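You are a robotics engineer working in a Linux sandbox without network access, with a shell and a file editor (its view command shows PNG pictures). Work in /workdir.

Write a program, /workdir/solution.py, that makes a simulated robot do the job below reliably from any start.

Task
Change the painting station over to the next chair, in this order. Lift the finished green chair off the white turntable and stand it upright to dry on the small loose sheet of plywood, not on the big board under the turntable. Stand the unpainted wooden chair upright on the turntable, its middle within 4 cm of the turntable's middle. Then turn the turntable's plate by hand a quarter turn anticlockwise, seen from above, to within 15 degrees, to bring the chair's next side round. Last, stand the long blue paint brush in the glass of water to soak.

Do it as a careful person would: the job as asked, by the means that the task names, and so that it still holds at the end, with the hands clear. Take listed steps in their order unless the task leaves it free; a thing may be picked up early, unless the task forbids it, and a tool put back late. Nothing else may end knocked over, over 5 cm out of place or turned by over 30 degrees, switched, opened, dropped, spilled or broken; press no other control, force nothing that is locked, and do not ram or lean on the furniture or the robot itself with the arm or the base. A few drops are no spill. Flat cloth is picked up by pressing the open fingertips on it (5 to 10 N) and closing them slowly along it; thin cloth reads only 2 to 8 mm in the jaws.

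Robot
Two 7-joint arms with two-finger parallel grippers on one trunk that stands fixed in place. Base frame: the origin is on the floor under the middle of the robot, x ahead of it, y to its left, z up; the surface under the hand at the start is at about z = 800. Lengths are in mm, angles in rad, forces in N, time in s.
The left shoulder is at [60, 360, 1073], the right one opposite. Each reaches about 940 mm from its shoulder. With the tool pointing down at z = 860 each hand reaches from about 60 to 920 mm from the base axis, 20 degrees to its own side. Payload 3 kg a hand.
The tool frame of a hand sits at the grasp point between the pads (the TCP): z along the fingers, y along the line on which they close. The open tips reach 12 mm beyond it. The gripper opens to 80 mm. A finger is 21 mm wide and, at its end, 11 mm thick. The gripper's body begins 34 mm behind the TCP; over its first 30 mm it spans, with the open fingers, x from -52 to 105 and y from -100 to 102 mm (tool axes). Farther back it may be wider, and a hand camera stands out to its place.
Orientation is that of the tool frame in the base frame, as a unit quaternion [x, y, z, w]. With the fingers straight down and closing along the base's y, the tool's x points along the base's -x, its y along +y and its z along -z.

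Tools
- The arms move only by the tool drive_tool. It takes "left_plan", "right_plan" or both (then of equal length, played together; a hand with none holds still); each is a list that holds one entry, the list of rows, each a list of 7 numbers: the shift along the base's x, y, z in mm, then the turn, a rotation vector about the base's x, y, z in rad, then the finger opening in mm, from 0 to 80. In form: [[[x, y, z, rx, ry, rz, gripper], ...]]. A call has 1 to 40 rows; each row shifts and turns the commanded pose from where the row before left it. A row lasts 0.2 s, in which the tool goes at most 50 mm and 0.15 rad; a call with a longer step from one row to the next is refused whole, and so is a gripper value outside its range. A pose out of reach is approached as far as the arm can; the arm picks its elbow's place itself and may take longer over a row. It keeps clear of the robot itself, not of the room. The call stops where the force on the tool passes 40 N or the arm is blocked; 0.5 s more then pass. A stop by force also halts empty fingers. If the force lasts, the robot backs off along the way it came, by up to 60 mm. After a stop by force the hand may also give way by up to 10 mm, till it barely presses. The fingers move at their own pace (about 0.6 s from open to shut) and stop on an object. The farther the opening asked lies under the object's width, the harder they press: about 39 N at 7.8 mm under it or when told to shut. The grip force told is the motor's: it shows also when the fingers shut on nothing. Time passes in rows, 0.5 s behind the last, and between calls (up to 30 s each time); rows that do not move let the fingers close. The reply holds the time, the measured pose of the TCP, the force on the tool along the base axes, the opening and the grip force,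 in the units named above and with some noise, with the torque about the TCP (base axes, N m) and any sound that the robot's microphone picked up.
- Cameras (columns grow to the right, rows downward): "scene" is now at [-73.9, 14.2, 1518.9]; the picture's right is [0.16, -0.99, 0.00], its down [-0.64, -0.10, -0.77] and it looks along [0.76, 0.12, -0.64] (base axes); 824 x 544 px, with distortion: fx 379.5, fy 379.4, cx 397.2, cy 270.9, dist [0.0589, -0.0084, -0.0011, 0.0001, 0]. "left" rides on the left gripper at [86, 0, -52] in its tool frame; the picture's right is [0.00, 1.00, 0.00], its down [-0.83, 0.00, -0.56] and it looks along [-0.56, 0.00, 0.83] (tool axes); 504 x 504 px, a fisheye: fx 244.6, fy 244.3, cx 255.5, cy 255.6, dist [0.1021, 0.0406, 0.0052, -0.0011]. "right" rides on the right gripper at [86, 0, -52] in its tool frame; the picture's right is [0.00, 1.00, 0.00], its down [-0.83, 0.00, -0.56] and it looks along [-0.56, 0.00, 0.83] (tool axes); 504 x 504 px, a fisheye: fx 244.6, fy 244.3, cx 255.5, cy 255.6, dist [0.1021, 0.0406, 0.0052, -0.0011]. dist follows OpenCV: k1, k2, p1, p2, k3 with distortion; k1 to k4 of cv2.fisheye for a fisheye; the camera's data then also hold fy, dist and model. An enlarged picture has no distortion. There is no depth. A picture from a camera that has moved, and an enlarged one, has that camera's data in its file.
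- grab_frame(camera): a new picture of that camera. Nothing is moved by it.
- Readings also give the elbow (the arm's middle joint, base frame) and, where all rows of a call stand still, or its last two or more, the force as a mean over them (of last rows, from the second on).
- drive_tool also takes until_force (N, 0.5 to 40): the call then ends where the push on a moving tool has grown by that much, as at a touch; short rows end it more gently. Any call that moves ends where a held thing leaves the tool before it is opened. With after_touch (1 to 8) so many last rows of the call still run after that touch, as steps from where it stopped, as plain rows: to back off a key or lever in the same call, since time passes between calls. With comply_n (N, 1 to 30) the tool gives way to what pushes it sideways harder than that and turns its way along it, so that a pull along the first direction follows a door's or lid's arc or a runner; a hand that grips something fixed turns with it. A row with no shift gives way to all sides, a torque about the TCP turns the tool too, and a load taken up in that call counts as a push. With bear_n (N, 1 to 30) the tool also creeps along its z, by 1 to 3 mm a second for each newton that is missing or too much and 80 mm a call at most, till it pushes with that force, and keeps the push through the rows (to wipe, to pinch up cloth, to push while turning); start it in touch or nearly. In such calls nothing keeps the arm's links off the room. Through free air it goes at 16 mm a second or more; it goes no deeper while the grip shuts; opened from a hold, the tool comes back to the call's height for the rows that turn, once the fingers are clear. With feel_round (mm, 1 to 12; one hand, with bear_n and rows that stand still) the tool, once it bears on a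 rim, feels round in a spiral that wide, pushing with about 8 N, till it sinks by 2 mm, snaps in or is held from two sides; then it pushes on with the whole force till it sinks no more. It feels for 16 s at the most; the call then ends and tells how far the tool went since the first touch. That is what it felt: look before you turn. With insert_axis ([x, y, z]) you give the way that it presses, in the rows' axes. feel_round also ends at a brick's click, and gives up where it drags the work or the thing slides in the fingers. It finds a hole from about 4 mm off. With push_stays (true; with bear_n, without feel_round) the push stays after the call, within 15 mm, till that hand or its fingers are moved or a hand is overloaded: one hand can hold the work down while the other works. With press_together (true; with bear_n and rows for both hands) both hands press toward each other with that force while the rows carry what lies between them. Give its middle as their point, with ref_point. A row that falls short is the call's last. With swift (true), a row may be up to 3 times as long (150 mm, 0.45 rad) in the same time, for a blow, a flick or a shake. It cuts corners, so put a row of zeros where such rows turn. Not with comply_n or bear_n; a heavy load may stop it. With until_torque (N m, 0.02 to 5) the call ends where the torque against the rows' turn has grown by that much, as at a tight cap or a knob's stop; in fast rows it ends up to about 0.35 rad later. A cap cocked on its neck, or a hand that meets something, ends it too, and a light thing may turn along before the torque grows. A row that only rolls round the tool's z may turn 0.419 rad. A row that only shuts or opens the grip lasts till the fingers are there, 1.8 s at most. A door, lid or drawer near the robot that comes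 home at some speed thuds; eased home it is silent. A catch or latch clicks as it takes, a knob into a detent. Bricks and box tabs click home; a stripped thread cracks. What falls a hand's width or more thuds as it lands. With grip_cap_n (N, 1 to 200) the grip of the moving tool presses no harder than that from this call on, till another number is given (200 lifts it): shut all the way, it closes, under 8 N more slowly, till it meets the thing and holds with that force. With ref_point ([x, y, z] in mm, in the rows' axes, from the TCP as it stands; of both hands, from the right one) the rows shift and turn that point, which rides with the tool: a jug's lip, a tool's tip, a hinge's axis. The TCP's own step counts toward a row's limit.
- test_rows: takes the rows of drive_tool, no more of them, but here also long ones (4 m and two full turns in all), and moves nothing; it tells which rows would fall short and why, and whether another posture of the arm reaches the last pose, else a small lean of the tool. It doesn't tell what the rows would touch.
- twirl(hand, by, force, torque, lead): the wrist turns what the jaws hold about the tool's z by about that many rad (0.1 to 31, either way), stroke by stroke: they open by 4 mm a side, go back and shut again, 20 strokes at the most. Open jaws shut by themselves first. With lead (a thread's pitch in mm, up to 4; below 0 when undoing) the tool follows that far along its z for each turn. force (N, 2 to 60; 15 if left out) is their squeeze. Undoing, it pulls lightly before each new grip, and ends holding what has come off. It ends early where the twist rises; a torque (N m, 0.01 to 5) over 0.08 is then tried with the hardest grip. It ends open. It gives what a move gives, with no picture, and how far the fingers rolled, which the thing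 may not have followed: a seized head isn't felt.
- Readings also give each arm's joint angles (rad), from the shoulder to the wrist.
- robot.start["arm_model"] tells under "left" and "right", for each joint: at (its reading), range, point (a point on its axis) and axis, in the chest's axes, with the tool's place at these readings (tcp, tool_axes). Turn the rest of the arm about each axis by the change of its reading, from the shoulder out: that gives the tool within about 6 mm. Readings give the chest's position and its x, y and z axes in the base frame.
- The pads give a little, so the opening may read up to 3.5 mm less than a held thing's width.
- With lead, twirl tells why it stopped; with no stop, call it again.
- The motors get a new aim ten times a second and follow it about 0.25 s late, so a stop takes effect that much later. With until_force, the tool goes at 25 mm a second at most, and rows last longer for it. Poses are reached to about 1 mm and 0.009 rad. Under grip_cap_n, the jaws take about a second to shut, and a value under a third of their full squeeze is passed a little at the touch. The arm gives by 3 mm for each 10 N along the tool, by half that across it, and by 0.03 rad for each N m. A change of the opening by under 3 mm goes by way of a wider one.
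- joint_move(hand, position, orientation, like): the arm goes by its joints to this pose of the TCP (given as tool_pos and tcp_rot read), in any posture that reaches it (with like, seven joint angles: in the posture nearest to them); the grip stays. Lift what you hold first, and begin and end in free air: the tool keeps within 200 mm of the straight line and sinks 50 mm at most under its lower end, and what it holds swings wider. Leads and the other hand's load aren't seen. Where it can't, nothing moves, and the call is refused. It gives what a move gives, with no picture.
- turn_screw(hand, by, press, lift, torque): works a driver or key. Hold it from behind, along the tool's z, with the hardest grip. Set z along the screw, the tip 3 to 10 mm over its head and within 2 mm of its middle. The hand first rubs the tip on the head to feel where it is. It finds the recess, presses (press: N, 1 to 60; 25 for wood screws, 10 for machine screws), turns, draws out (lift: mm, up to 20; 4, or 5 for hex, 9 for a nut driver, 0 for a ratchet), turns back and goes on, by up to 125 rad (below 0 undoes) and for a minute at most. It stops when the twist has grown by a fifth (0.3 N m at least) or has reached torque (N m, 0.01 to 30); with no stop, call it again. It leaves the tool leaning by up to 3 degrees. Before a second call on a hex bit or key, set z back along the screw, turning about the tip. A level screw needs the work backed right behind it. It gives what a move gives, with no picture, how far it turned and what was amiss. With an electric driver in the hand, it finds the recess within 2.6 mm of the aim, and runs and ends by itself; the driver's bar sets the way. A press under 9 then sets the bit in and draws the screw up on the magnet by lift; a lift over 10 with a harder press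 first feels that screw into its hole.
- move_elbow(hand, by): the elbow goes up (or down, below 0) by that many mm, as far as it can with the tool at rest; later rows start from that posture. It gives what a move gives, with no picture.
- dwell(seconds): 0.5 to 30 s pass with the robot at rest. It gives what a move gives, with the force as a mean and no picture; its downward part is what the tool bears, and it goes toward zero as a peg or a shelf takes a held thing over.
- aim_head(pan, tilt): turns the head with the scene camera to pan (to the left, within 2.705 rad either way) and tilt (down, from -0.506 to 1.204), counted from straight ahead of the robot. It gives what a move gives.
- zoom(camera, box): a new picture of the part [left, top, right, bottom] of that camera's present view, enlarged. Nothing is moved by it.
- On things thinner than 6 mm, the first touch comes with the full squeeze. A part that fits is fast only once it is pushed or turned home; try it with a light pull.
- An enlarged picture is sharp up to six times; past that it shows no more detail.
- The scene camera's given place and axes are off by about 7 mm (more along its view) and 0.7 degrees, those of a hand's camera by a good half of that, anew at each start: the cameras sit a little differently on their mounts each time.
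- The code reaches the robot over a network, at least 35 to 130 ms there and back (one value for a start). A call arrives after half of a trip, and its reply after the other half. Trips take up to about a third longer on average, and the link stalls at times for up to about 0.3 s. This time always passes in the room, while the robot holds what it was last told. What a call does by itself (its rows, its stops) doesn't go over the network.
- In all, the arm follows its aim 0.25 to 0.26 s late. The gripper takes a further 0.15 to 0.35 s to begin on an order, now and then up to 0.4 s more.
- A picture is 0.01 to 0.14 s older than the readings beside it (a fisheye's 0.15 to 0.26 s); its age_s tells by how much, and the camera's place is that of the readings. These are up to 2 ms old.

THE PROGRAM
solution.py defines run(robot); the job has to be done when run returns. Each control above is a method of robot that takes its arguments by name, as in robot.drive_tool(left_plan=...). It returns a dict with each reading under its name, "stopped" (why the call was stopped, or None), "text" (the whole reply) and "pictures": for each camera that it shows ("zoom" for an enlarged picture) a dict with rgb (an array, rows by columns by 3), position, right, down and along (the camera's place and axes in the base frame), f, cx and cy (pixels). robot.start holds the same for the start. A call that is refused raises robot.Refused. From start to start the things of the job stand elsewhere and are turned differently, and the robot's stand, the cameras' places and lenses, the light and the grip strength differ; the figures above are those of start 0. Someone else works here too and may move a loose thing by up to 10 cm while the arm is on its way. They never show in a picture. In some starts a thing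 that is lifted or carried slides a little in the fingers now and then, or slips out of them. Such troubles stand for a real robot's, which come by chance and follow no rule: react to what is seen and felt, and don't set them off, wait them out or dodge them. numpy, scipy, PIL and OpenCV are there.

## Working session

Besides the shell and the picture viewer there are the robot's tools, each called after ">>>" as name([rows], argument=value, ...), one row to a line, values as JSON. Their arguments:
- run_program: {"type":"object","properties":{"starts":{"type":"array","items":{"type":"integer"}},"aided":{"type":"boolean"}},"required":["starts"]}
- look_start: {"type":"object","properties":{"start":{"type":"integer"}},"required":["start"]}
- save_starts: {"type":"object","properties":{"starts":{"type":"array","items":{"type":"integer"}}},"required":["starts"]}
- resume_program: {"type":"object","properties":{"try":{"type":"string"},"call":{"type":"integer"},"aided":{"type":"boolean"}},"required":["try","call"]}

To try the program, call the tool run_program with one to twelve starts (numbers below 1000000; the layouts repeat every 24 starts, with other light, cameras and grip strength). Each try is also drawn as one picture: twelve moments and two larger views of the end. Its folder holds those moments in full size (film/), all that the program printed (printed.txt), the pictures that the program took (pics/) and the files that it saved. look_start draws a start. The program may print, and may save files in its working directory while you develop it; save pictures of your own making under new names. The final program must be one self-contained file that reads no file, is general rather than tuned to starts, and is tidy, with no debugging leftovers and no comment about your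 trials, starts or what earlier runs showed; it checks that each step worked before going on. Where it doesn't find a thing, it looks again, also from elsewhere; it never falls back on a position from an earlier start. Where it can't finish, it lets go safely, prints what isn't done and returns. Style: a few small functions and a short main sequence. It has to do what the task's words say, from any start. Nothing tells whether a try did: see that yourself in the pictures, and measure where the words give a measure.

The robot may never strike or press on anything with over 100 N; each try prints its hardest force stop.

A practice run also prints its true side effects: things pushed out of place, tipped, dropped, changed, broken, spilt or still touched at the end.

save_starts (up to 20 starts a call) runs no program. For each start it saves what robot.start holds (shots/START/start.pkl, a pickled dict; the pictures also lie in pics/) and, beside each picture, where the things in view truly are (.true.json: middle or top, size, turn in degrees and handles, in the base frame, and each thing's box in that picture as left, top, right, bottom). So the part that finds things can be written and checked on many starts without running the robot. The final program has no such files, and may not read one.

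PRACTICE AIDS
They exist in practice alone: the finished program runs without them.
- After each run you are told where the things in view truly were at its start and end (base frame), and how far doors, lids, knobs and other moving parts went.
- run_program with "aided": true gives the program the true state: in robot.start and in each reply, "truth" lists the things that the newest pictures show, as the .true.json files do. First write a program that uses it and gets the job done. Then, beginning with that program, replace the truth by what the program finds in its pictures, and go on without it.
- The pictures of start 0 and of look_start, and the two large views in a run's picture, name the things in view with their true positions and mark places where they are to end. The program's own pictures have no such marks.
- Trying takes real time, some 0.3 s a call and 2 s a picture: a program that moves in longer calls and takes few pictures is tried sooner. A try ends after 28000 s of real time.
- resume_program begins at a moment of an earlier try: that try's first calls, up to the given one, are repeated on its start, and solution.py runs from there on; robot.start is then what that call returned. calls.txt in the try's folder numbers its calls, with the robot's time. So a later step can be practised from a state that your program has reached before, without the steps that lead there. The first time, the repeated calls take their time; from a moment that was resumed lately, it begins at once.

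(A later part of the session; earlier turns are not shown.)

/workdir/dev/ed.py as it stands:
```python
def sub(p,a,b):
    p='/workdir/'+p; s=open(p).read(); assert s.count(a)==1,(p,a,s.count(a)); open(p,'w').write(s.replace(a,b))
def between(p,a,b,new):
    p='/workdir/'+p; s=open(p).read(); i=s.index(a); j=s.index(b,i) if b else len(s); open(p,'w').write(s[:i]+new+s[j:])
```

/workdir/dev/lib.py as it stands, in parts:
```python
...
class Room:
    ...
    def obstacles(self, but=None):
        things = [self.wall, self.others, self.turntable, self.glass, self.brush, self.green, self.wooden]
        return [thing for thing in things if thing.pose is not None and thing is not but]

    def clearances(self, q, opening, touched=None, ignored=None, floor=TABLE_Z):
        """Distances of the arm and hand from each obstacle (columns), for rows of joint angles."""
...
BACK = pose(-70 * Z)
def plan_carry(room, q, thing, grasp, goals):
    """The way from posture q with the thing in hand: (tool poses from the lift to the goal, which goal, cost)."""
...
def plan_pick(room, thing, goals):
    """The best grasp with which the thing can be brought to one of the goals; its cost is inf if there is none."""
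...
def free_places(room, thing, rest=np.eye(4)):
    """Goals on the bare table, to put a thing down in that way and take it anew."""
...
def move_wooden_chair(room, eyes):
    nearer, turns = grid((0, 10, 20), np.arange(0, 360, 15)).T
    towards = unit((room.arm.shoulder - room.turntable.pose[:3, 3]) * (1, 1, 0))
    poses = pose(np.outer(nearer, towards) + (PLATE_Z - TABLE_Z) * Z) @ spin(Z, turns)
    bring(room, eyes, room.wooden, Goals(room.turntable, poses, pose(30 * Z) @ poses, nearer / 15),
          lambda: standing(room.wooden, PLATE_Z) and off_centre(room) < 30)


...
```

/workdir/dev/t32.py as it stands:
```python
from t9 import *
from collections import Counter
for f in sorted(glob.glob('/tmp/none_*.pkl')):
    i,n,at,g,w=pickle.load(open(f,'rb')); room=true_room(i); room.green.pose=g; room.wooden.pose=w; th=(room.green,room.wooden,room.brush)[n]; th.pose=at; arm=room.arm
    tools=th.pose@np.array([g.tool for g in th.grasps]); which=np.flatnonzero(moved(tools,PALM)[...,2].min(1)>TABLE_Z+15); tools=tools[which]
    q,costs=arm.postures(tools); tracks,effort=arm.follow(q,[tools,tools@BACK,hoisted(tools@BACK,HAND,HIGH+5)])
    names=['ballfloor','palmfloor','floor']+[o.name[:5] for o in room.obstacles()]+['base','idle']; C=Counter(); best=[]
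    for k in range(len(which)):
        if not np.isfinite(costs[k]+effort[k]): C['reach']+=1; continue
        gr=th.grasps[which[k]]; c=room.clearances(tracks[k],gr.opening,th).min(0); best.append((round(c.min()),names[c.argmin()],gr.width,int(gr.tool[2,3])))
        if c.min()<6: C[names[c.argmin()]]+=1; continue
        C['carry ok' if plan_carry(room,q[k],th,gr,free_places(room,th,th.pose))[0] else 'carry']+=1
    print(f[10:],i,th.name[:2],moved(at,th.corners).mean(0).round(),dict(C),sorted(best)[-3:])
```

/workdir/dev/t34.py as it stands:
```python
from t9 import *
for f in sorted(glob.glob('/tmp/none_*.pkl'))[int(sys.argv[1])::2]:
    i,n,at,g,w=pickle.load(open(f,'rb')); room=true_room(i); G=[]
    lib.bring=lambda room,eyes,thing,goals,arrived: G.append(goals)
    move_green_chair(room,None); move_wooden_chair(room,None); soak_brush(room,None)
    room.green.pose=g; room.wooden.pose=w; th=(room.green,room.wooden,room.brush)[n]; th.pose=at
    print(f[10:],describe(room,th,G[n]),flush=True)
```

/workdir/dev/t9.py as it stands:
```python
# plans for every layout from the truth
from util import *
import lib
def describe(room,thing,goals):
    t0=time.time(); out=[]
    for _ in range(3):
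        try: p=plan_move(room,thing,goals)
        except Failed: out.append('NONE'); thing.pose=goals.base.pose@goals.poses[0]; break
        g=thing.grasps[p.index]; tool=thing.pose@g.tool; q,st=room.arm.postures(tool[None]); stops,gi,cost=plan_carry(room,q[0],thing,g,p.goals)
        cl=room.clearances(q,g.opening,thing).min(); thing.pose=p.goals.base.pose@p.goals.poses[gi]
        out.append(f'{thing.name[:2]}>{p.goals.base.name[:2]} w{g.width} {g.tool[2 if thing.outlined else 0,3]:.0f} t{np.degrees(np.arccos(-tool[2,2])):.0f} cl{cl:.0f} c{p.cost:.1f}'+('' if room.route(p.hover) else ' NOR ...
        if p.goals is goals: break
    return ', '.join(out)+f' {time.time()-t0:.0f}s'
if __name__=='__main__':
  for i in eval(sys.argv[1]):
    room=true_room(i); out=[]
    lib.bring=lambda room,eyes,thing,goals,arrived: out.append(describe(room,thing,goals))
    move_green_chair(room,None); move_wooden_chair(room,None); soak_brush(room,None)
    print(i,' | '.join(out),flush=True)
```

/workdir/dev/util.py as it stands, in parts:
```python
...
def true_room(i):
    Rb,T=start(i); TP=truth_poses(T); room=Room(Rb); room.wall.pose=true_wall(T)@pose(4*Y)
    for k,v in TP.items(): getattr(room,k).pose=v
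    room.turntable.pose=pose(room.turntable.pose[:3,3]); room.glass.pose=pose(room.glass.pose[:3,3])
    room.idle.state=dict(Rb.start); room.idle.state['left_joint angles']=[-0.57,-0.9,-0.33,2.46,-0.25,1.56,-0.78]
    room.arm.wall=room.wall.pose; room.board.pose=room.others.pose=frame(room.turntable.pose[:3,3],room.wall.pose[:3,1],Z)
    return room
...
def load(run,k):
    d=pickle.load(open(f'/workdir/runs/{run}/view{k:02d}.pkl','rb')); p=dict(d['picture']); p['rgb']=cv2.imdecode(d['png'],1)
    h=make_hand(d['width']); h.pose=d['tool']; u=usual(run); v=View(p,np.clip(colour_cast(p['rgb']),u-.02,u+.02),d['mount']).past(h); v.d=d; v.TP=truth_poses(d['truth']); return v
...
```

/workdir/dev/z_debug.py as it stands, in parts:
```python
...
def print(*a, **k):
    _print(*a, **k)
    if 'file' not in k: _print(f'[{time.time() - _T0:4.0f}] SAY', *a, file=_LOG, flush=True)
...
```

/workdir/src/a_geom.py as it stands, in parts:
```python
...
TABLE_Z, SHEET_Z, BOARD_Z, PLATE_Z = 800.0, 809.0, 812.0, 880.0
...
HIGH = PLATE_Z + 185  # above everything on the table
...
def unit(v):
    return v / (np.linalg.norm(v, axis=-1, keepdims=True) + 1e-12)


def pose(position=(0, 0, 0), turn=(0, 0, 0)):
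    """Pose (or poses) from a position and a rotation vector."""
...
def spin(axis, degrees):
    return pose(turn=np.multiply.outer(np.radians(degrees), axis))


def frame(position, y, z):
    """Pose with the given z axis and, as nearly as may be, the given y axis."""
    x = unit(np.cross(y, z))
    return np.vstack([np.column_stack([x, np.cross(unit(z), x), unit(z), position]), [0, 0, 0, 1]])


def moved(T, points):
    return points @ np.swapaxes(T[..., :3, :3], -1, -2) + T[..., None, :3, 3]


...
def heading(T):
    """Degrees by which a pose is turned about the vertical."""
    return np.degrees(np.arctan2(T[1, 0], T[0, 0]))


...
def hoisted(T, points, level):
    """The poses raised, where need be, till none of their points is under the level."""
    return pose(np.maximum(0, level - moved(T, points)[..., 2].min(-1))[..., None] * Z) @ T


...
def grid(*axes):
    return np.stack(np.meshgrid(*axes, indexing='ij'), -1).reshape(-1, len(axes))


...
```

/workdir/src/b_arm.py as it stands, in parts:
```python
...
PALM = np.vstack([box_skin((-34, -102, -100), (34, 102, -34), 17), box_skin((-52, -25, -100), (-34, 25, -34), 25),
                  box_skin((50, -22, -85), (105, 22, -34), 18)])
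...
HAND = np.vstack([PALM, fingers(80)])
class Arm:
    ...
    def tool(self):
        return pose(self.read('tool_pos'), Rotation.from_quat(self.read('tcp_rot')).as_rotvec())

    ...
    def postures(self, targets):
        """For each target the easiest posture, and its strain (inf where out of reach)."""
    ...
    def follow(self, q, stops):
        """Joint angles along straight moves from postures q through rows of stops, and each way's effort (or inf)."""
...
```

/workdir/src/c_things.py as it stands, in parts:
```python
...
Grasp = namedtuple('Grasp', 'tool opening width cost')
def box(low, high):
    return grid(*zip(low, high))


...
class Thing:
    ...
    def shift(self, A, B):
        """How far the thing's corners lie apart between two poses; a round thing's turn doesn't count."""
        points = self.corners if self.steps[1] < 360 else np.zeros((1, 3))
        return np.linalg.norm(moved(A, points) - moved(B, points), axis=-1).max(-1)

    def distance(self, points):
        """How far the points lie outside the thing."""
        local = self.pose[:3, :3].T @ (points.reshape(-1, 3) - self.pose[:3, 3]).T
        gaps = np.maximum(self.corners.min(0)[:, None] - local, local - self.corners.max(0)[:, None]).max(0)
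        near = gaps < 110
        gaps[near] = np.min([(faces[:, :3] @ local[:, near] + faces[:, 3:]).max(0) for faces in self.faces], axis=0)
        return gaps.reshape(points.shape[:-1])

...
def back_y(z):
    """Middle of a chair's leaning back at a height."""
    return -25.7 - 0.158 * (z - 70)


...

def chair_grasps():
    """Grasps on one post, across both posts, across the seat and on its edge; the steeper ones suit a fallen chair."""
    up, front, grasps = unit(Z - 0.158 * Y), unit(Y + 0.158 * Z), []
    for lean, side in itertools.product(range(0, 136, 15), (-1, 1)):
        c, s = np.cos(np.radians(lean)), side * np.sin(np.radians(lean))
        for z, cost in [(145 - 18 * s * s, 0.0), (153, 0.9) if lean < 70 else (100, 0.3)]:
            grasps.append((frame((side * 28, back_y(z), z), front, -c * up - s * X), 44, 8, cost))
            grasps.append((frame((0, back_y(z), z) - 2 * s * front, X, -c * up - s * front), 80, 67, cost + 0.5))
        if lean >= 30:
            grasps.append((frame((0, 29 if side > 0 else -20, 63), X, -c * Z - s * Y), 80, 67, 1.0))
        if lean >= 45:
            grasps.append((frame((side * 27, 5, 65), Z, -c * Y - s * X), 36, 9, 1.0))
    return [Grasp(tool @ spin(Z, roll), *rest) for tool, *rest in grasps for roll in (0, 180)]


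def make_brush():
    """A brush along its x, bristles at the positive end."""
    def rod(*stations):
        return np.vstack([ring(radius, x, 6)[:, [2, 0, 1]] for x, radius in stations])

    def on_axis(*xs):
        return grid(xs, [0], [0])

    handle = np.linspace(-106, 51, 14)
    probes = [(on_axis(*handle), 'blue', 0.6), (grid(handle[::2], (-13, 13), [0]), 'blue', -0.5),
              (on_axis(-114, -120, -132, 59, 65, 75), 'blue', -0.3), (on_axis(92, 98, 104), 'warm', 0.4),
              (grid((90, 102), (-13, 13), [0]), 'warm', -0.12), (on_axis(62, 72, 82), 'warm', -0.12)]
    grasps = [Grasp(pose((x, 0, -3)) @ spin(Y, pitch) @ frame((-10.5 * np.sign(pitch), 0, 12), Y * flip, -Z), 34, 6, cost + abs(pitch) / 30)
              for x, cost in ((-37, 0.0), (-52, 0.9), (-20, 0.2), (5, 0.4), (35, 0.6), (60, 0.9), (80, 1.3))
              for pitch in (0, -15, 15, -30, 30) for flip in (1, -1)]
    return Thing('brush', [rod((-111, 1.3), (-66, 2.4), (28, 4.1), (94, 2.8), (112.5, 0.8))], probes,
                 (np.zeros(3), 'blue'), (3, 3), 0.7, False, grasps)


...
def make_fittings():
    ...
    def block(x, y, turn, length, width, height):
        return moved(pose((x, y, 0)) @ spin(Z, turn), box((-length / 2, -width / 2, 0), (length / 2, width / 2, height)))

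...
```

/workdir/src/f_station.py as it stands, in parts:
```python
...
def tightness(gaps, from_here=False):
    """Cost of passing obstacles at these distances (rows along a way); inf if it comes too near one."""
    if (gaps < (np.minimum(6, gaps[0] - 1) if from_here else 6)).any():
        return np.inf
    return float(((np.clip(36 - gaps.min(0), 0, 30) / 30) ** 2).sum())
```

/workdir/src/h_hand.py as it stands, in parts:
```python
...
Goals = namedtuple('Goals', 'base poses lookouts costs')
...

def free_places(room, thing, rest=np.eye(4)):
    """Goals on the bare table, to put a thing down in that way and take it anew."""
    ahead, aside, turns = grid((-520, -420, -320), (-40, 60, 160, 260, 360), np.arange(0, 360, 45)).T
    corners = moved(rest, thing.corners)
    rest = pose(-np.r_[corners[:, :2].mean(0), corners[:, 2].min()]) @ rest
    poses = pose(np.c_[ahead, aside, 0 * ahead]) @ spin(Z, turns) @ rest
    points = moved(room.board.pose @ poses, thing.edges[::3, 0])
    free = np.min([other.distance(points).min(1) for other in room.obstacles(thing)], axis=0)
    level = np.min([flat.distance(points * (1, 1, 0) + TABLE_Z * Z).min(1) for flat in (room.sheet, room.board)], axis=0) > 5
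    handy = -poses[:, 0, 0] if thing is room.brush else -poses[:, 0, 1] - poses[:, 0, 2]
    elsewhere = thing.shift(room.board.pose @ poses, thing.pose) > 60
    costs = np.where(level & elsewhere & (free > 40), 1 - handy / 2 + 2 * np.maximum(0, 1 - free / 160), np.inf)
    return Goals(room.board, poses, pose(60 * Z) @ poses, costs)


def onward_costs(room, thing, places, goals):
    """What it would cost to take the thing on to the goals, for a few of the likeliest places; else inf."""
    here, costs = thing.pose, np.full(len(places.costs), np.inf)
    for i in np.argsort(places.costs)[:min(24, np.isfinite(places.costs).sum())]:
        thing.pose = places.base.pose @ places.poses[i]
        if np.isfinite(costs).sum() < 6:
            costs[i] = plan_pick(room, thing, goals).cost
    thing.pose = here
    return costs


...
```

```bash
cd /workdir/dev; ls ../runs/011_start70 | tail -3; cat > t35.py <<'E'
from t9 import *
from collections import Counter
def est_room(run,k,i):
    room=true_room(i); d=pickle.load(open(f'/workdir/runs/{run}/view{k:02d}.pkl','rb'))
    for t in room.things+[room.wall]:
        if __name__=='__main__': print(t.name,t.pose[:3,3],heading(t.pose).round(1),d['poses'][t.name][:3,3],heading(d['poses'][t.name]).round(1))
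        t.pose=d['poses'][t.name]
    room.arm.wall=room.wall.pose; room.board.pose=room.others.pose=frame(room.turntable.pose[:3,3],room.wall.pose[:3,1],Z)
    return room
def why(room,th):
    arm=room.arm
    tools=th.pose@np.array([g.tool for g in th.grasps]); which=np.flatnonzero(moved(tools,PALM)[...,2].min(1)>TABLE_Z+15); tools=tools[which]
    q,costs=arm.postures(tools); tracks,effort=arm.follow(q,[tools,tools@BACK,hoisted(tools@BACK,HAND,HIGH+5)])
    names=['ballfloor','palmfloor','floor']+[o.name[:5] for o in room.obstacles()]+['base','idle']; C=Counter(); best=[]
    for k in range(len(which)):
        if not np.isfinite(costs[k]+effort[k]): C['reach']+=1; continue
        gr=th.grasps[which[k]]; c=room.clearances(tracks[k],gr.opening,th).min(0); best.append((round(c.min()),names[c.argmin()],gr.width,int(gr.tool[2,3])))
        if c.min()<6: C[names[c.argmin()]]+=1; continue
        C['carry ok' if plan_carry(room,q[k],th,gr,free_places(room,th,th.pose))[0] else 'carry']+=1
    print(dict(C),sorted(best)[-8:])
if __name__=='__main__':
    room=est_room('011_start70',int(sys.argv[1]),22); why(room,room.wooden)
E
OMP_NUM_THREADS=1 python t35.py 30
```

```text
view21.pkl
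view22.pkl
view23.pklTraceback (most recent call last):
  File "/workdir/dev/t35.py", line 22, in <module>
    room=est_room('011_start70',int(sys.argv[1]),22); why(room,room.wooden)
  File "/workdir/dev/t35.py", line 4, in est_room
    room=true_room(i); d=pickle.load(open(f'/workdir/runs/{run}/view{k:02d}.pkl','rb'))
                                     ~~~~^^^^^^^^^^^^^^^^^^^^^^^^^^^^^^^^^^^^^^^^^^^^^
FileNotFoundError: [Errno 2] No such file or directory: '/workdir/runs/011_start70/view30.pkl'
```

```bash
cd /workdir/dev; OMP_NUM_THREADS=1 python t35.py 20; OMP_NUM_THREADS=1 python t32.py
```

```text
turntable [ 924. -341.  800.] 0.0 [ 915.6  -338.96  800.  ] -0.0
plywood sheet [438. 131. 800.] 167.0 [435.84 133.86 800.  ] -13.4
glass [ 505. -266.  800.] 0.0 [ 507.14 -264.76  800.  ] 0.0
brush [ 323. -196.  805.] -56.0 [ 323.72 -187.54  803.55] -58.2
green chair [ 931. -262.  880.] -16.0 [441.95 116.95 809.  ] 38.0
wooden chair [ 679. -350.  800.] -141.0 [ 668.19 -330.15  831.39] -141.8
wall [ 924. -524.  800.] 0.0 [  60.   -524.17  800.  ] 0.2
{'glass': 15, 'reach': 2, 'carry': 6, 'woode': 3, 'wall': 1} [(5, 'glass', 67, 63), (5, 'glass', 67, 63), (7, 'woode', 67, 63), (7, 'woode', 67, 63), (11, 'glass', 67, 63), (11, 'glass', 67, 63), (19, 'glass', 67, 63), (19, 'glass', 67, 63)]
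70.pkl 22 wo [ 617. -265.  824.] {'glass': 15, 'reach': 2, 'carry ok': 6, 'woode': 3, 'wall': 1} [(12, 'glass', 67, 63), (20, 'glass', 67, 63), (20, 'glass', 67, 63)]
```

```bash
cd /workdir/dev; cat > t36.py <<'E'
from t35 import *
room=est_room('011_start70',20,22); th=room.wooden; arm=room.arm
print(th.pose)
G=[]; lib.bring=lambda room,eyes,thing,goals,arrived: G.append(goals)
move_wooden_chair(room,None)
old=lib.tightness; LOG=[]
def tt(g,fh=False):
    r=old(g,fh)
    if fh and not np.isfinite(r): 
        bad=(g<np.minimum(6,g[0]-1)); LOG.append((g.shape[1],tuple(np.flatnonzero(bad.any(0))),int(np.flatnonzero(bad.any(1))[0]),len(g),g[0][bad.any(0)].round().tolist(),g.min(0)[bad.any(0)].round().tolist()))
    return r
lib.tightness=tt
print([o.name for o in room.obstacles(th)])
p=plan_pick(room,th,G[0]); print(p.index,p.cost); print(Counter(map(str,LOG)).most_common(12))
LOG.clear(); p=plan_pick(room,th,free_places(room,th,th.pose)); print(p.index,p.cost); print(Counter(map(str,LOG)).most_common(12))
E
OMP_NUM_THREADS=1 python t36.py
```

```text
[[  -0.79    0.05   -0.62  668.19]
 [  -0.62   -0.07    0.78 -330.15]
 [  -0.      1.      0.09  831.39]
 [   0.      0.      0.      1.  ]]
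['wall', 'other things', 'turntable', 'glass', 'brush', 'green chair']
None inf
[('(7, (np.int64(4),), 2, 30, [9.0], [4.0])', 15), ('(7, (np.int64(4),), 2, 32, [9.0], [5.0])', 14), ('(7, (np.int64(3),), 11, 28, [73.0], [-3.0])', 8), ('(7, (np.int64(3), np.int64(4)), 2, 28, [73.0, 9.0], [-3.0, 4.0])', 6), ('(7, (np.int64(3), np.int64(4)), 2, 28, [73.0, 9.0], [-2.0, 4.0])', 6), ('(7, (np.int64(3),), 12, 28, [73.0], [-3.0])', 4), ('(7, (np.int64(3), np.int64(4)), 2, 28, [73.0, 9.0], [2.0, 4.0])', 3), ('(11, (np.int64(3),), 17, 43, [88.0], [-51.0])', 1), ('(11, (np.int64(3),), 17, 43, [88.0], [-48.0])', 1), ('(11, (np.int64(3),), 19, 43, [88.0], [-22.0])', 1), ('(11, (np.int64(3),), 17, 43, [88.0], [-46.0])', 1), ('(11, (np.int64(3),), 19, 43, [88.0], [-19.0])', 1)]
None inf
[('(7, (np.int64(4),), 2, 31, [9.0], [5.0])', 53), ('(7, (np.int64(4),), 2, 29, [9.0], [5.0])', 51), ('(7, (np.int64(3),), 4, 31, [73.0], [3.0])', 50), ('(7, (np.int64(3),), 3, 28, [73.0], [-2.0])', 18), ('(7, (np.int64(4),), 2, 27, [9.0], [5.0])', 10), ('(7, (np.int64(4),), 2, 27, [9.0], [-25.0])', 9), ('(7, (np.int64(3), np.int64(4)), 3, 28, [73.0, 9.0], [-2.0, 4.0])', 7), ('(7, (np.int64(4),), 2, 27, [9.0], [-4.0])', 6), ('(7, (np.int64(4),), 2, 27, [9.0], [-40.0])', 6), ('(7, (np.int64(3), np.int64(4)), 3, 28, [73.0, 9.0], [-2.0, -7.0])', 6), ('(7, (np.int64(3), np.int64(4)), 3, 28, [73.0, 9.0], [-2.0, -36.0])', 6), ('(7, (np.int64(4),), 2, 27, [9.0], [-39.0])', 5)]
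```

```bash
cd /workdir/dev; cp /tmp/none_70.pkl /tmp/keep/; cp /tmp/keep/*.pkl /tmp/; OMP_NUM_THREADS=1 timeout 500 python t32.py; cat t33.py; cat ed.py
```

```text
1_11.pkl 1 wo [ 653. -427.  837.] {'reach': 6, 'wall': 18} [(-8, 'wall', 67, 100), (-6, 'wall', 67, 63), (-6, 'wall', 67, 63)]
1_2.pkl 6 gr [ 831. -158.  852.] {'reach': 24, 'turnt': 5, 'woode': 2, 'carry ok': 2, 'green': 8} [(0, 'green', 67, 63), (7, 'green', 67, 63), (7, 'green', 67, 63)]
1_21.pkl 16 gr [ 680. -190.  849.] {'reach': 10, 'carry': 3, 'green': 14, 'carry ok': 1} [(8, 'green', 67, 100), (10, 'green', 67, 63), (12, 'green', 67, 128)]
1_22.pkl 0 wo [ 778. -427.  840.] {'reach': 12, 'turnt': 3, 'wall': 19, 'woode': 2} [(-1, 'wall', 67, 126), (-1, 'wall', 67, 126), (1, 'wall', 67, 127)]
1_8.pkl 7 wo [ 696. -277.  852.] {'carry ok': 11, 'reach': 5, 'woode': 20, 'glass': 1, 'wall': 2, 'carry': 1, 'turnt': 1} [(17, 'woode', 67, 63), (20, 'woode', 67, 63), (20, 'woode', 67, 63)]
2_12.pkl 3 wo [ 772. -368.  840.] {'wall': 9, 'woode': 8, 'reach': 5, 'carry ok': 6, 'turnt': 8} [(7, 'turnt', 67, 63), (7, 'woode', 67, 63), (8, 'woode', 9, 65)]
2_17.pkl 19 wo [ 775. -409.  837.] {'turnt': 19, 'woode': 4, 'wall': 1} [(1, 'turnt', 67, 100), (2, 'turnt', 67, 127), (2, 'woode', 67, 63)]
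2_18.pkl 10 wo [ 324. -959.  840.] {'reach': 14, 'woode': 7, 'carry ok': 2, 'turnt': 4, 'carry': 2, 'glass': 1, 'wall': 6} [(14, 'wall', 67, 63), (16, 'woode', 67, 63), (17, 'woode', 67, 63)]
2_2.pkl 7 br [ 398. -172.  804.] {'glass': 26, 'carry ok': 27, 'wall': 2, 'carry': 1} [(24, 'palmfloor', 6, 11), (24, 'palmfloor', 6, 11), (24, 'palmfloor', 6, 11)]
2_22.pkl 21 br [ 475. -305.  804.] {'carry': 2, 'glass': 36, 'reach': 17, 'carry ok': 1} [(8, 'glass', 6, 11), (15, 'glass', 6, 9), (28, 'glass', 6, 9)]
2_30.pkl 14 wo [ 707. -237.  849.] {'reach': 12, 'turnt': 12, 'woode': 4} [(0, 'woode', 67, 63), (1, 'turnt', 67, 63), (2, 'woode', 67, 63)]
2_31.pkl 5 wo [ 716. -416.  840.] {'wall': 9, 'woode': 10, 'reach': 5, 'carry ok': 7, 'glass': 1, 'turnt': 4} [(10, 'turnt', 67, 63), (11, 'turnt', 67, 63), (11, 'turnt', 67, 63)]
2_4.pkl 16 wo [ 727. -431.  840.] {'reach': 10, 'wall': 7, 'turnt': 8, 'carry ok': 4, 'woode': 7} [(7, 'woode', 67, 63), (19, 'turnt', 67, 63), (19, 'turnt', 67, 63)]
2_5.pkl 6 wo [ 725. -419.  837.] {'reach': 3, 'wall': 16, 'turnt': 3, 'woode': 2} [(0, 'woode', 67, 63), (0, 'woode', 67, 63), (2, 'wall', 67, 63)]
2_9.pkl 14 wo [ 692. -406.  837.] {'reach': 6, 'wall': 10, 'turnt': 5, 'woode': 3} [(0, 'turnt', 67, 63), (0, 'woode', 67, 63), (0, 'woode', 67, 63)]
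70.pkl 22 wo [ 617. -265.  824.] {'glass': 15, 'reach': 2, 'carry ok': 6, 'woode': 3, 'wall': 1} [(12, 'glass', 67, 63), (20, 'glass', 67, 63), (20, 'glass', 67, 63)]
from t9 import *
from collections import Counter
old=lib.tightness
for f in ['/tmp/none_%s.pkl'%s for s in ('1_2','1_8','2_12','2_18','2_2','2_22','2_31','2_4')]:
    i,n,at,g,w=pickle.load(open(f,'rb')); room=true_room(i); room.green.pose=g; room.wooden.pose=w; th=(room.green,room.wooden,room.brush)[n]; th.pose=at; arm=room.arm
    C=Counter(); ob=[o.name[:5] for o in room.obstacles(th)]
    def t(gaps,from_here=False):
        r=old(gaps,from_here)
        if from_here and not np.isfinite(r):
            names=['table']+ob if gaps.shape[1]==len(ob)+1 else ['ballfloor','palmfloor','floor']+['h'+o for o in ob]+['base','idle']
            bad=gaps<np.minimum(6,gaps[0]-1); k=bad.any(1).argmax(); j=bad[k].argmax(); C[names[j],int(k),round(gaps[0,j]),round(gaps[:,j].min()/3)*3]+=1
        return r
    lib.tightness=t; p=plan_pick(room,th,free_places(room,th,th.pose)); print(f[10:],p.cost,C.most_common(4))
def sub(p,a,b):
    p='/workdir/'+p; s=open(p).read(); assert s.count(a)==1,(p,a,s.count(a)); open(p,'w').write(s.replace(a,b))
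def between(p,a,b,new):
    p='/workdir/'+p; s=open(p).read(); i=s.index(a); j=s.index(b,i) if b else len(s); open(p,'w').write(s[:i]+new+s[j:])
```

```bash
cd /workdir/dev; cp -r ../src ../src_v3; python - <<'E'
from ed import *
between('src/c_things.py','def chair_grasps','def make_brush','''def chair_grasps():
    """Grasps on one post, across both posts, across the seat, on its edge and on a leg; most suit only a fallen chair."""
    up, front, grasps = unit(Z - 0.158 * Y), unit(Y + 0.158 * Z), []
    for lean, side in itertools.product(range(0, 136, 15), (-1, 1)):
        c, s = np.cos(np.radians(lean)), side * np.sin(np.radians(lean))
        for z, cost in [(145 - 18 * s * s, 0.0), (153, 0.9) if lean < 70 else (100, 0.3)]:
            grasps.append((frame((side * 28, back_y(z), z), front, -c * up - s * X), 44, 8, cost))
            grasps.append((frame((0, back_y(z), z) - 2 * s * front, X, -c * up - s * front), 80, 67, cost + 0.5))
        if lean >= 30:
            grasps.append((frame((0, 31 if side > 0 else -20, 63), X, -c * Z - s * Y), 80, 67, 1.0))
        if lean >= 45:
            grasps.append((frame((side * 27, 5, 65), Z, -c * Y - s * X), 36, 9, 1.0))
        if lean >= 60 and lean <= 120:
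            grasps.append((frame((0, 36 if side > 0 else -21, 65), Z, -c * X - s * Y), 30, 9, 1.2))
        if lean >= 45 and lean % 30:
            for one, y in ((-1, -25), (1, 36.5)):
                grasps.append((frame((side * 28.5, y, 28), Y, c * Z - s * X), 36, 10, 1.6))
                grasps.append((frame((one * 28.5, 36.5 if side > 0 else -25, 28), X, c * Z - s * Y), 36, 10, 1.6))
    return [Grasp(tool @ spin(Z, roll), *rest) for tool, *rest in grasps for roll in (0, 180)]


''')
sub('src/f_station.py','np.minimum(6, gaps[0] - 1) if from_here','np.minimum(6, gaps[0] - 6) if from_here')
E
sh mk.sh 2>&1 | tail -3; cat mk.sh; OMP_NUM_THREADS=1 timeout 500 python t32.py
```

```text
cd /workdir; cat src/[a-y]_*.py > dev/lib.py; python3 -m py_compile dev/lib.py
1_11.pkl 1 wo [ 653. -427.  837.] {'carry ok': 4, 'wall': 22, 'reach': 10} [(10, 'woode', 10, 28), (20, 'wall', 10, 28), (20, 'wall', 10, 28)]
1_2.pkl 6 gr [ 831. -158.  852.] {'reach': 41, 'turnt': 6, 'carry ok': 11, 'woode': 2, 'green': 8} [(19, 'green', 10, 28), (19, 'green', 10, 28), (19, 'green', 10, 28)]
1_21.pkl 16 gr [ 680. -190.  849.] {'reach': 22, 'carry ok': 8, 'carry': 4, 'green': 14} [(20, 'green', 10, 28), (20, 'green', 10, 28), (20, 'green', 10, 28)]
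1_22.pkl 0 wo [ 778. -427.  840.] {'reach': 20, 'turnt': 5, 'wall': 29, 'carry': 6, 'woode': 2} [(12, 'woode', 9, 65), (17, 'woode', 9, 65), (20, 'wall', 9, 65)]
1_8.pkl 7 wo [ 696. -277.  852.] {'carry ok': 28, 'glass': 2, 'reach': 11, 'woode': 23, 'wall': 3, 'turnt': 1} [(22, 'woode', 67, 63), (27, 'woode', 9, 65), (27, 'woode', 9, 65)]
2_12.pkl 3 wo [ 772. -368.  840.] {'wall': 13, 'woode': 8, 'reach': 13, 'carry ok': 16, 'turnt': 12} [(19, 'woode', 10, 28), (27, 'woode', 9, 65), (27, 'woode', 9, 65)]
2_17.pkl 19 wo [ 775. -409.  837.] {'wall': 5, 'reach': 2, 'turnt': 24, 'woode': 5} [(2, 'turnt', 67, 127), (2, 'woode', 67, 63), (5, 'turnt', 10, 28)]
2_18.pkl 10 wo [ 324. -959.  840.] {'reach': 21, 'woode': 8, 'wall': 17, 'carry ok': 7, 'turnt': 4, 'carry': 4, 'glass': 1} [(19, 'woode', 67, 63), (20, 'wall', 9, 65), (27, 'woode', 9, 65)]
2_2.pkl 7 br [ 398. -172.  804.] {'glass': 26, 'carry ok': 28, 'wall': 2} [(24, 'palmfloor', 6, 11), (24, 'palmfloor', 6, 11), (24, 'palmfloor', 6, 11)]
2_22.pkl 21 br [ 475. -305.  804.] {'carry ok': 3, 'glass': 36, 'reach': 17} [(8, 'glass', 6, 11), (15, 'glass', 6, 9), (28, 'glass', 6, 9)]
2_30.pkl 14 wo [ 707. -237.  849.] {'reach': 21, 'carry ok': 3, 'turnt': 17, 'carry': 1, 'woode': 6} [(10, 'woode', 10, 28), (10, 'woode', 10, 28), (20, 'woode', 10, 28)]
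2_31.pkl 5 wo [ 716. -416.  840.] {'wall': 13, 'woode': 10, 'reach': 10, 'carry ok': 19, 'glass': 1, 'carry': 1, 'turnt': 8} [(19, 'woode', 10, 28), (27, 'woode', 9, 65), (27, 'woode', 9, 65)]
2_4.pkl 16 wo [ 727. -431.  840.] {'reach': 19, 'wall': 9, 'carry': 2, 'carry ok': 17, 'turnt': 8, 'woode': 7} [(19, 'woode', 10, 28), (19, 'woode', 10, 28), (27, 'woode', 9, 65)]
2_5.pkl 6 wo [ 725. -419.  837.] {'carry ok': 4, 'reach': 6, 'wall': 21, 'turnt': 3, 'woode': 2} [(10, 'woode', 10, 28), (10, 'woode', 10, 28), (10, 'woode', 10, 28)]
2_9.pkl 14 wo [ 692. -406.  837.] {'carry': 5, 'reach': 10, 'turnt': 6, 'wall': 12, 'woode': 3} [(10, 'woode', 10, 28), (10, 'woode', 10, 28), (10, 'woode', 10, 28)]
70.pkl 22 wo [ 617. -265.  824.] {'glass': 15, 'reach': 8, 'wall': 3, 'carry ok': 20, 'woode': 5} [(20, 'glass', 67, 63), (20, 'glass', 67, 63), (21, 'glass', 9, 65)]
```

```bash
cd /workdir/dev; (OMP_NUM_THREADS=1 timeout 550 python t34.py 0 > /tmp/a0.txt &  OMP_NUM_THREADS=1 timeout 550 python t34.py 1 > /tmp/a1.txt; wait); cat /tmp/a0.txt /tmp/a1.txt
```

```text
1_11.pkl wo>bo w10 28 t24 cl20 c5.2, wo>tu w67 129 t15 cl12 c4.4 24s
1_21.pkl gr>bo w67 63 t24 cl8 c3.6, gr>bo w67 100 t30 cl17 c3.2, gr>bo w67 100 t30 cl17 c3.3 35s
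1_8.pkl wo>tu w67 63 t51 cl17 c3.3 4s
2_17.pkl NONE 2s
2_2.pkl br>bo w6 5 t0 cl37 c3.4, br>gl w6 -37 t0 cl37 c1.1 15s
2_30.pkl wo>bo w10 28 t24 cl20 c5.3, wo>tu w67 129 t15 cl12 c4.4 22s
2_4.pkl wo>tu w67 63 t6 cl18 c3.7 2s
2_9.pkl NONE 7s
1_2.pkl gr>bo w67 63 t9 cl9 c4.6, gr>pl w67 63 t21 cl19 c2.9 38s
1_22.pkl NONE 9s
2_12.pkl wo>tu w67 63 t6 cl7 c4.3 1s
2_18.pkl wo>bo w9 65 t60 cl8 c5.9, wo>tu w8 127 t0 cl28 c1.3 16s
2_22.pkl br>gl w6 -37 t0 cl16 c3.1 2s
2_31.pkl wo>tu w67 63 t6 cl12 c4.1 3s
2_5.pkl wo>bo w10 28 t6 cl10 c5.9, wo>tu w67 129 t15 cl12 c4.4 26s
70.pkl wo>tu w67 63 t10 cl12 c4.5 3s
```

```bash
cd /workdir/dev; cat > t37.py <<'E'
from t35 import *
room=true_room(int(sys.argv[1])); th=room.green; arm=room.arm
P=free_places(room,th,th.rests[3]); ok=np.flatnonzero(np.isfinite(P.costs)); print(len(ok))
for i in ok[np.argsort(P.costs[ok])][[0,1,5,10,20,30,40]]:
    th.pose=P.base.pose@P.poses[i]; out=[]
    for rest in [np.eye(4)]+th.rests[:3]:
        p=plan_pick(room,th,free_places(room,th,rest)); out.append(f'{p.cost:.1f}'+('' if p.index is None else f' w{th.grasps[p.index].width} {th.grasps[p.index].tool[2,3]:.0f}'))
    print(th.pose[:3,3].round(),th.pose[:2,2].round(1),round(P.costs[i],2),out,flush=True)
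E
OMP_NUM_THREADS=1 timeout 550 python t37.py 16
```

```text
6Traceback (most recent call last):
  File "/workdir/dev/t37.py", line 4, in <module>
    for i in ok[np.argsort(P.costs[ok])][[0,1,5,10,20,30,40]]:
             ~~~~~~~~~~~~~~~~~~~~~~~~~~~^^^^^^^^^^^^^^^^^^^^^
IndexError: index 10 is out of bounds for axis 0 with size 6
```

View /workdir/start0/pics/000_scene.png

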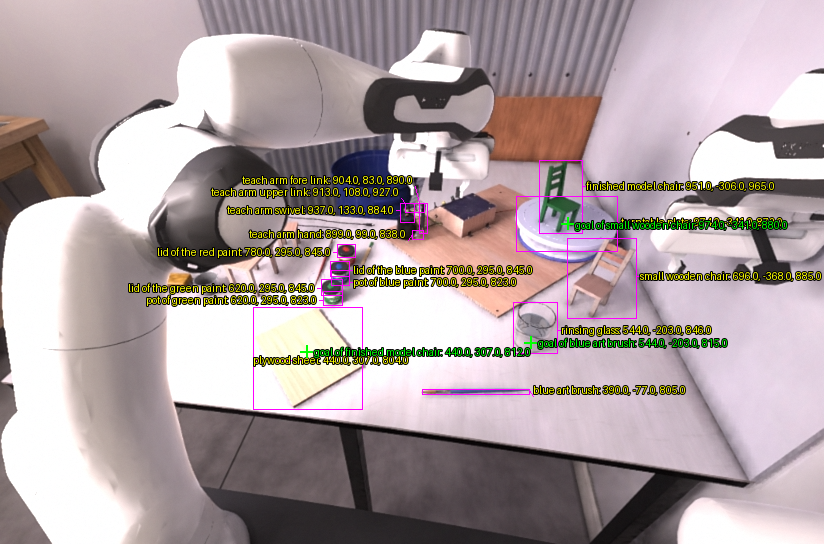

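```bash
cd /workdir/dev; cat > t38.py <<'E'
from t9 import *
for i in range(24):
    room=true_room(i); inv=np.linalg.inv(room.board.pose)
    print(i,'sh',(inv@np.r_[room.arm.shoulder,1])[:2].round(),*[f'{t.name[:2]} {(inv@t.pose)[:2,3].round()}' for t in room.things[1:]],[int(np.isfinite(free_places(room,room.green,r).costs).sum()) for r in [np.eye(4),room.green.rests[3]]])
E
OMP_NUM_THREADS=1 python t38.py
```

```text
0 sh [-914.  -19.] pl [-534.  648.] gl [-430.  138.] br [-584.  264.] gr [-23.  35.] wo [-278.  -27.] [34, 18]
1 sh [-863.  -19.] pl [-589.  548.] gl [-621.  194.] br [-597.   83.] gr [27. 51.] wo [-350. -133.] [56, 33]
2 sh [-864.   31.] pl [-546.  519.] gl [-631.   61.] br [-590.  -53.] gr [39. 14.] wo [-231.  -34.] [59, 33]
3 sh [-914.  -19.] pl [-540.  435.] gl [-552.  237.] br [-634.   60.] gr [-30.  76.] wo [-349.  -90.] [38, 11]
4 sh [-914.   31.] pl [-523.  533.] gl [-642.  347.] br [-447.  169.] gr [-35.  42.] wo [-202.  -97.] [47, 24]
5 sh [-863.   31.] pl [-448.  412.] gl [-421.  146.] br [-507.  -85.] gr [70. 30.] wo [-312. -132.] [17, 4]
6 sh [-864.  -19.] pl [-599.  529.] gl [-461.   20.] br [-611.  169.] gr [75. 29.] wo [-251.  -50.] [37, 14]
7 sh [-864.  -19.] pl [-599.  412.] gl [-424.   69.] br [-597.  192.] gr [76. 25.] wo [-175. -110.] [39, 14]
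8 sh [-814.  -19.] pl [-526.  560.] gl [-505.  163.] br [-453.  -41.] gr [67. 45.] wo [-268.  -97.] [35, 11]
9 sh [-813.  -19.] pl [-514.  536.] gl [-638.  265.] br [-483.  150.] gr [-60.   2.] wo [-322. -102.] [34, 8]
10 sh [-827.  175.] pl [-419.  445.] gl [-450.  167.] br [-554.    9.] gr [77. 10.] wo [-246.  -68.] [6, 0]
11 sh [-814.  -19.] pl [-545.  544.] gl [-642.  205.] br [-465.  103.] gr [-56. -12.] wo [-227.  -27.] [54, 38]
12 sh [-864.  -19.] pl [-538.  649.] gl [-441.  140.] br [-438.  306.] gr [-56.  27.] wo [-245. -128.] [23, 20]
13 sh [-864.   31.] pl [-574.  615.] gl [-423.  109.] br [-590.  -70.] gr [53. 52.] wo [-305.  -69.] [40, 26]
14 sh [-814.  -19.] pl [-424.  451.] gl [-650.  177.] br [-458.  276.] gr [-13.  86.] wo [-251.  -13.] [43, 26]
15 sh [-864.  -19.] pl [-430.  452.] gl [-614.   97.] br [-518.  -63.] gr [  3. -48.] wo [-247.  -74.] [36, 14]
16 sh [-864.   31.] pl [-489.  402.] gl [-430.   45.] br [-584.  -33.] gr [45. 14.] wo [-222.  -84.] [15, 6]
17 sh [-864.   31.] pl [-498.  617.] gl [-466.  393.] br [-508.  -28.] gr [-7. 46.] wo [-255.  -34.] [36, 12]
18 sh [-813.  -19.] pl [-574.  543.] gl [-414.  275.] br [-522.    8.] gr [ 85. -13.] wo [-176. -105.] [35, 11]
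19 sh [-914.  -19.] pl [-545.  488.] gl [-484.  237.] br [-478.  -12.] gr [-31.   8.] wo [-303.  -78.] [14, 2]
20 sh [-863.   31.] pl [-542.  571.] gl [-475.  248.] br [-496.  -81.] gr [70. 53.] wo [-327.    3.] [23, 11]
21 sh [-914.  -19.] pl [-575.  505.] gl [-431.   12.] br [-450.  226.] gr [-41.  51.] wo [-177.  -86.] [25, 8]
22 sh [-864.  -19.] pl [-486.  472.] gl [-419.   75.] br [-601.  145.] gr [ 7. 79.] wo [-245.   -9.] [34, 14]
23 sh [-864.   31.] pl [-543.  426.] gl [-626.  132.] br [-550.  -68.] gr [ 52. -23.] wo [-260. -112.] [50, 18]
```

```bash
cd /workdir/dev; python - <<'E'
from ed import *
between('src/h_hand.py','def free_places','def onward_costs','''def free_places(room, thing, rest=np.eye(4)):
    """Goals on the bare table or board, to put a thing down in that way and take it anew; a few for each heading."""
    ahead, aside, turns = grid(np.arange(-560, -190, 60), np.arange(-50, 500, 60), np.arange(0, 360, 45)).T
    corners = moved(rest, thing.corners)
    rest = pose(-np.r_[corners[:, :2].mean(0), corners[:, 2].min()]) @ rest
    poses = pose(np.c_[ahead, aside, 0 * ahead]) @ spin(Z, turns) @ rest
    points = moved(room.board.pose @ poses, thing.edges[::3, 0])
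    free = np.min([other.distance(points).min(1) for other in room.obstacles(thing)], axis=0)
    off_sheet, off_board = [flat.distance(points * (1, 1, 0) + (TABLE_Z - 20) * Z) for flat in (room.sheet, room.board)]
    on_board = off_board.max(1) < -10
    level = (off_sheet.min(1) > 25) & (on_board | (off_board.min(1) > 10))
    poses[on_board, 2, 3] += BOARD_Z - TABLE_Z
    handy = -poses[:, 0, 0] if thing is room.brush else -poses[:, 0, 1] - poses[:, 0, 2]
    elsewhere = thing.shift(room.board.pose @ poses, thing.pose) > 60
    costs = np.where(level & elsewhere & (free > 40), 1 - handy / 2 + 2 * np.maximum(0, 1 - free / 160), np.inf).reshape(-1, 8)
    costs[np.argsort(np.argsort(costs, 0), 0) >= 7] = np.inf
    return Goals(room.board, poses, pose(60 * Z) @ poses, costs.ravel())


''')
sub('src/c_things.py','box((-length / 2, -width / 2, 0), (length','box((-length / 2, -width / 2, -50), (length')
E
sh mk.sh; OMP_NUM_THREADS=1 python t38.py | awk '{print $1,$(NF-1),$NF}' | tr '\n' ';';  OMP_NUM_THREADS=1 timeout 450 python t37.py 16
```

```text
0 [56, 56];1 [56, 56];2 [56, 56];3 [56, 43];4 [56, 56];5 [56, 29];6 [56, 49];7 [56, 53];8 [56, 41];9 [56, 39];10 [55, 15];11 [56, 56];12 [56, 52];13 [56, 56];14 [56, 56];15 [56, 42];16 [56, 31];17 [56, 49];18 [56, 52];19 [56, 34];20 [56, 44];21 [56, 46];22 [56, 38];23 [56, 49];31Traceback (most recent call last):
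  File "/workdir/dev/t37.py", line 4, in <module>
    for i in ok[np.argsort(P.costs[ok])][[0,1,5,10,20,30,40]]:
             ~~~~~~~~~~~~~~~~~~~~~~~~~~~^^^^^^^^^^^^^^^^^^^^^
IndexError: index 40 is out of bounds for axis 0 with size 31
```

```bash
cd /workdir/dev; sed -i 's/\[\[0,1,5,10,20,30,40\]\]/[[0,1,5,10,15,20,25,30]]/' t37.py; OMP_NUM_THREADS=1 timeout 550 python t37.py 16
```

```text
31
[313. -90. 877.] [ 0.5 -0.5] 1.68 ['inf', 'inf', 'inf', 'inf']
[ 415. -192.  877.] [-0.5  0.5] 1.69 ['inf', 'inf', 'inf', 'inf']
[ 673. -252.  889.] [0.5 0.5] 1.77 ['inf', 'inf', 'inf', 'inf']
[ 497. -201.  877.] [-0.8  0. ] 2.03 ['inf', 'inf', 'inf', 'inf']
[ 351. -201.  877.] [0.8 0. ] 2.16 ['inf', 'inf', 'inf', 'inf']
[ 364. -334.  877.] [0.  0.8] 2.33 ['inf', 'inf', 'inf', 'inf']
[ 415. -210.  877.] [-0.5 -0.5] 2.38 ['inf', 'inf', 'inf', 'inf']
[ 673. -210.  889.] [ 0.5 -0.5] 2.54 ['inf', 'inf', 'inf', 'inf']
```

```bash
cd /workdir/dev; cat > t39.py <<'E'
from t35 import *
room=true_room(16); th=room.green; arm=room.arm
P=free_places(room,th,th.rests[3]); ok=np.flatnonzero(np.isfinite(P.costs))
names=['ballfloor','palmfloor','floor']+[o.name[:5] for o in room.obstacles()]+['base','idle']
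th.pose=P.base.pose@P.poses[ok[np.argsort(P.costs[ok])][int(sys.argv[1])]]
U=free_places(room,th)
for k,g in enumerate(th.grasps):
    tool=th.pose@g.tool
    if moved(tool,PALM)[:,2].min()<TABLE_Z+15 or tool[2,2]>0: continue
    q,c=arm.postures(tool[None]); cl=room.clearances(q,g.opening,th)[0]
    up=g.tool[:3,2]
    if up[2]>0.3: continue
    print(k,'w',g.width,g.tool[:3,3].round(),'appr',up.round(2),'camup',g.tool[2,0].round(1),'tilt',np.degrees(np.arccos(-tool[2,2])).round(),'ik',c.round(1),cl.min().round(),names[cl.argmin()], 'carry',plan_carry(room,q[0],th,g,U)[2] if np.isfinite(c[0]) else '')
E
OMP_NUM_THREADS=1 timeout 550 python t39.py 0
```

```text
101 w 67 [  0. -20.  63.] appr [ 0.    0.87 -0.5 ] camup -0.9 tilt 69.0 ik [0.1] -16.0 glass carry inf
127 w 67 [  0. -29. 100.] appr [ 0.    0.99 -0.1 ] camup -1.0 tilt 45.0 ik [0.1] 12.0 glass carry inf
129 w 67 [  0. -20.  63.] appr [ 0.    0.97 -0.26] camup -1.0 tilt 54.0 ik [0.1] 1.0 green carry inf
136 w 10 [-28. -25.  28.] appr [0.   0.97 0.26] camup 1.0 tilt 24.0 ik [0.1] 20.0 green carry inf
137 w 10 [-28. -25.  28.] appr [0.   0.97 0.26] camup -1.0 tilt 24.0 ik [0.1] 20.0 green carry inf
140 w 10 [ 28. -25.  28.] appr [0.   0.97 0.26] camup 1.0 tilt 24.0 ik [0.4] 20.0 green carry inf
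141 w 10 [ 28. -25.  28.] appr [0.   0.97 0.26] camup -1.0 tilt 24.0 ik [0.4] 20.0 green carry inf
167 w 67 [  0. -33. 127.] appr [0.   0.99 0.16] camup -1.0 tilt 30.0 ik [0.] 16.0 palmfloor carry inf
171 w 67 [  0. -28. 100.] appr [0.   0.99 0.16] camup -1.0 tilt 30.0 ik [0.1] 17.0 green carry inf
173 w 67 [  0. -20.  63.] appr [ 0.  1. -0.] camup -1.0 tilt 39.0 ik [0.1] 16.0 green carry inf
200 w 67 [  0. -20.  63.] appr [0.   0.97 0.26] camup 1.0 tilt 24.0 ik [0.1] 10.0 green carry inf
201 w 67 [  0. -20.  63.] appr [0.   0.97 0.26] camup -1.0 tilt 24.0 ik [0.1] 8.0 green carry inf
209 w 10 [-28. -25.  28.] appr [ 0.    0.97 -0.26] camup -1.0 tilt 54.0 ik [0.1] 11.0 green carry inf
213 w 10 [ 28. -25.  28.] appr [ 0.    0.97 -0.26] camup -1.0 tilt 54.0 ik [0.1] 11.0 green carry inf
279 w 10 [-28. -25.  28.] appr [ 0.    0.71 -0.71] camup -0.7 tilt 84.0 ik [0.1] -3.0 glass carry inf
283 w 10 [ 28. -25.  28.] appr [ 0.    0.71 -0.71] camup -0.7 tilt 84.0 ik [0.1] -38.0 glass carry inf
```

```bash
cd /workdir/dev; python - <<'E'
from ed import *
sub('src/c_things.py','''        if lean >= 30:
''','''        if 75 <= lean <= 90:
            grasps.append((frame((0, back_y(141), 141) + 3 * s * front, X, -c * up - s * front), 80, 67, 1.6))
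        if lean >= 30:
''')
sub('src/c_things.py','if lean >= 60 and lean <= 120','if 60 <= lean <= 120')
E
sh mk.sh; OMP_NUM_THREADS=1 timeout 250 python t39.py 0 | grep -E ' 14[01]\.'; OMP_NUM_THREADS=1 timeout 300 python t37.py 16
```

```text
177 w 67 [  0. -40. 141.] appr [0.   0.99 0.16] camup -1.0 tilt 30.0 ik [0.] 13.0 palmfloor carry inf
31
[313. -90. 877.] [ 0.5 -0.5] 1.68 ['inf', 'inf', 'inf', 'inf']
[ 415. -192.  877.] [-0.5  0.5] 1.69 ['inf', 'inf', 'inf', 'inf']
[ 673. -252.  889.] [0.5 0.5] 1.77 ['inf', 'inf', 'inf', 'inf']
[ 497. -201.  877.] [-0.8  0. ] 2.03 ['inf', 'inf', 'inf', 'inf']
[ 351. -201.  877.] [0.8 0. ] 2.16 ['inf', 'inf', 'inf', 'inf']
[ 364. -334.  877.] [0.  0.8] 2.33 ['inf', 'inf', 'inf', 'inf']
[ 415. -210.  877.] [-0.5 -0.5] 2.38 ['inf', 'inf', 'inf', 'inf']
[ 673. -210.  889.] [ 0.5 -0.5] 2.54 ['inf', 'inf', 'inf', 'inf']
```

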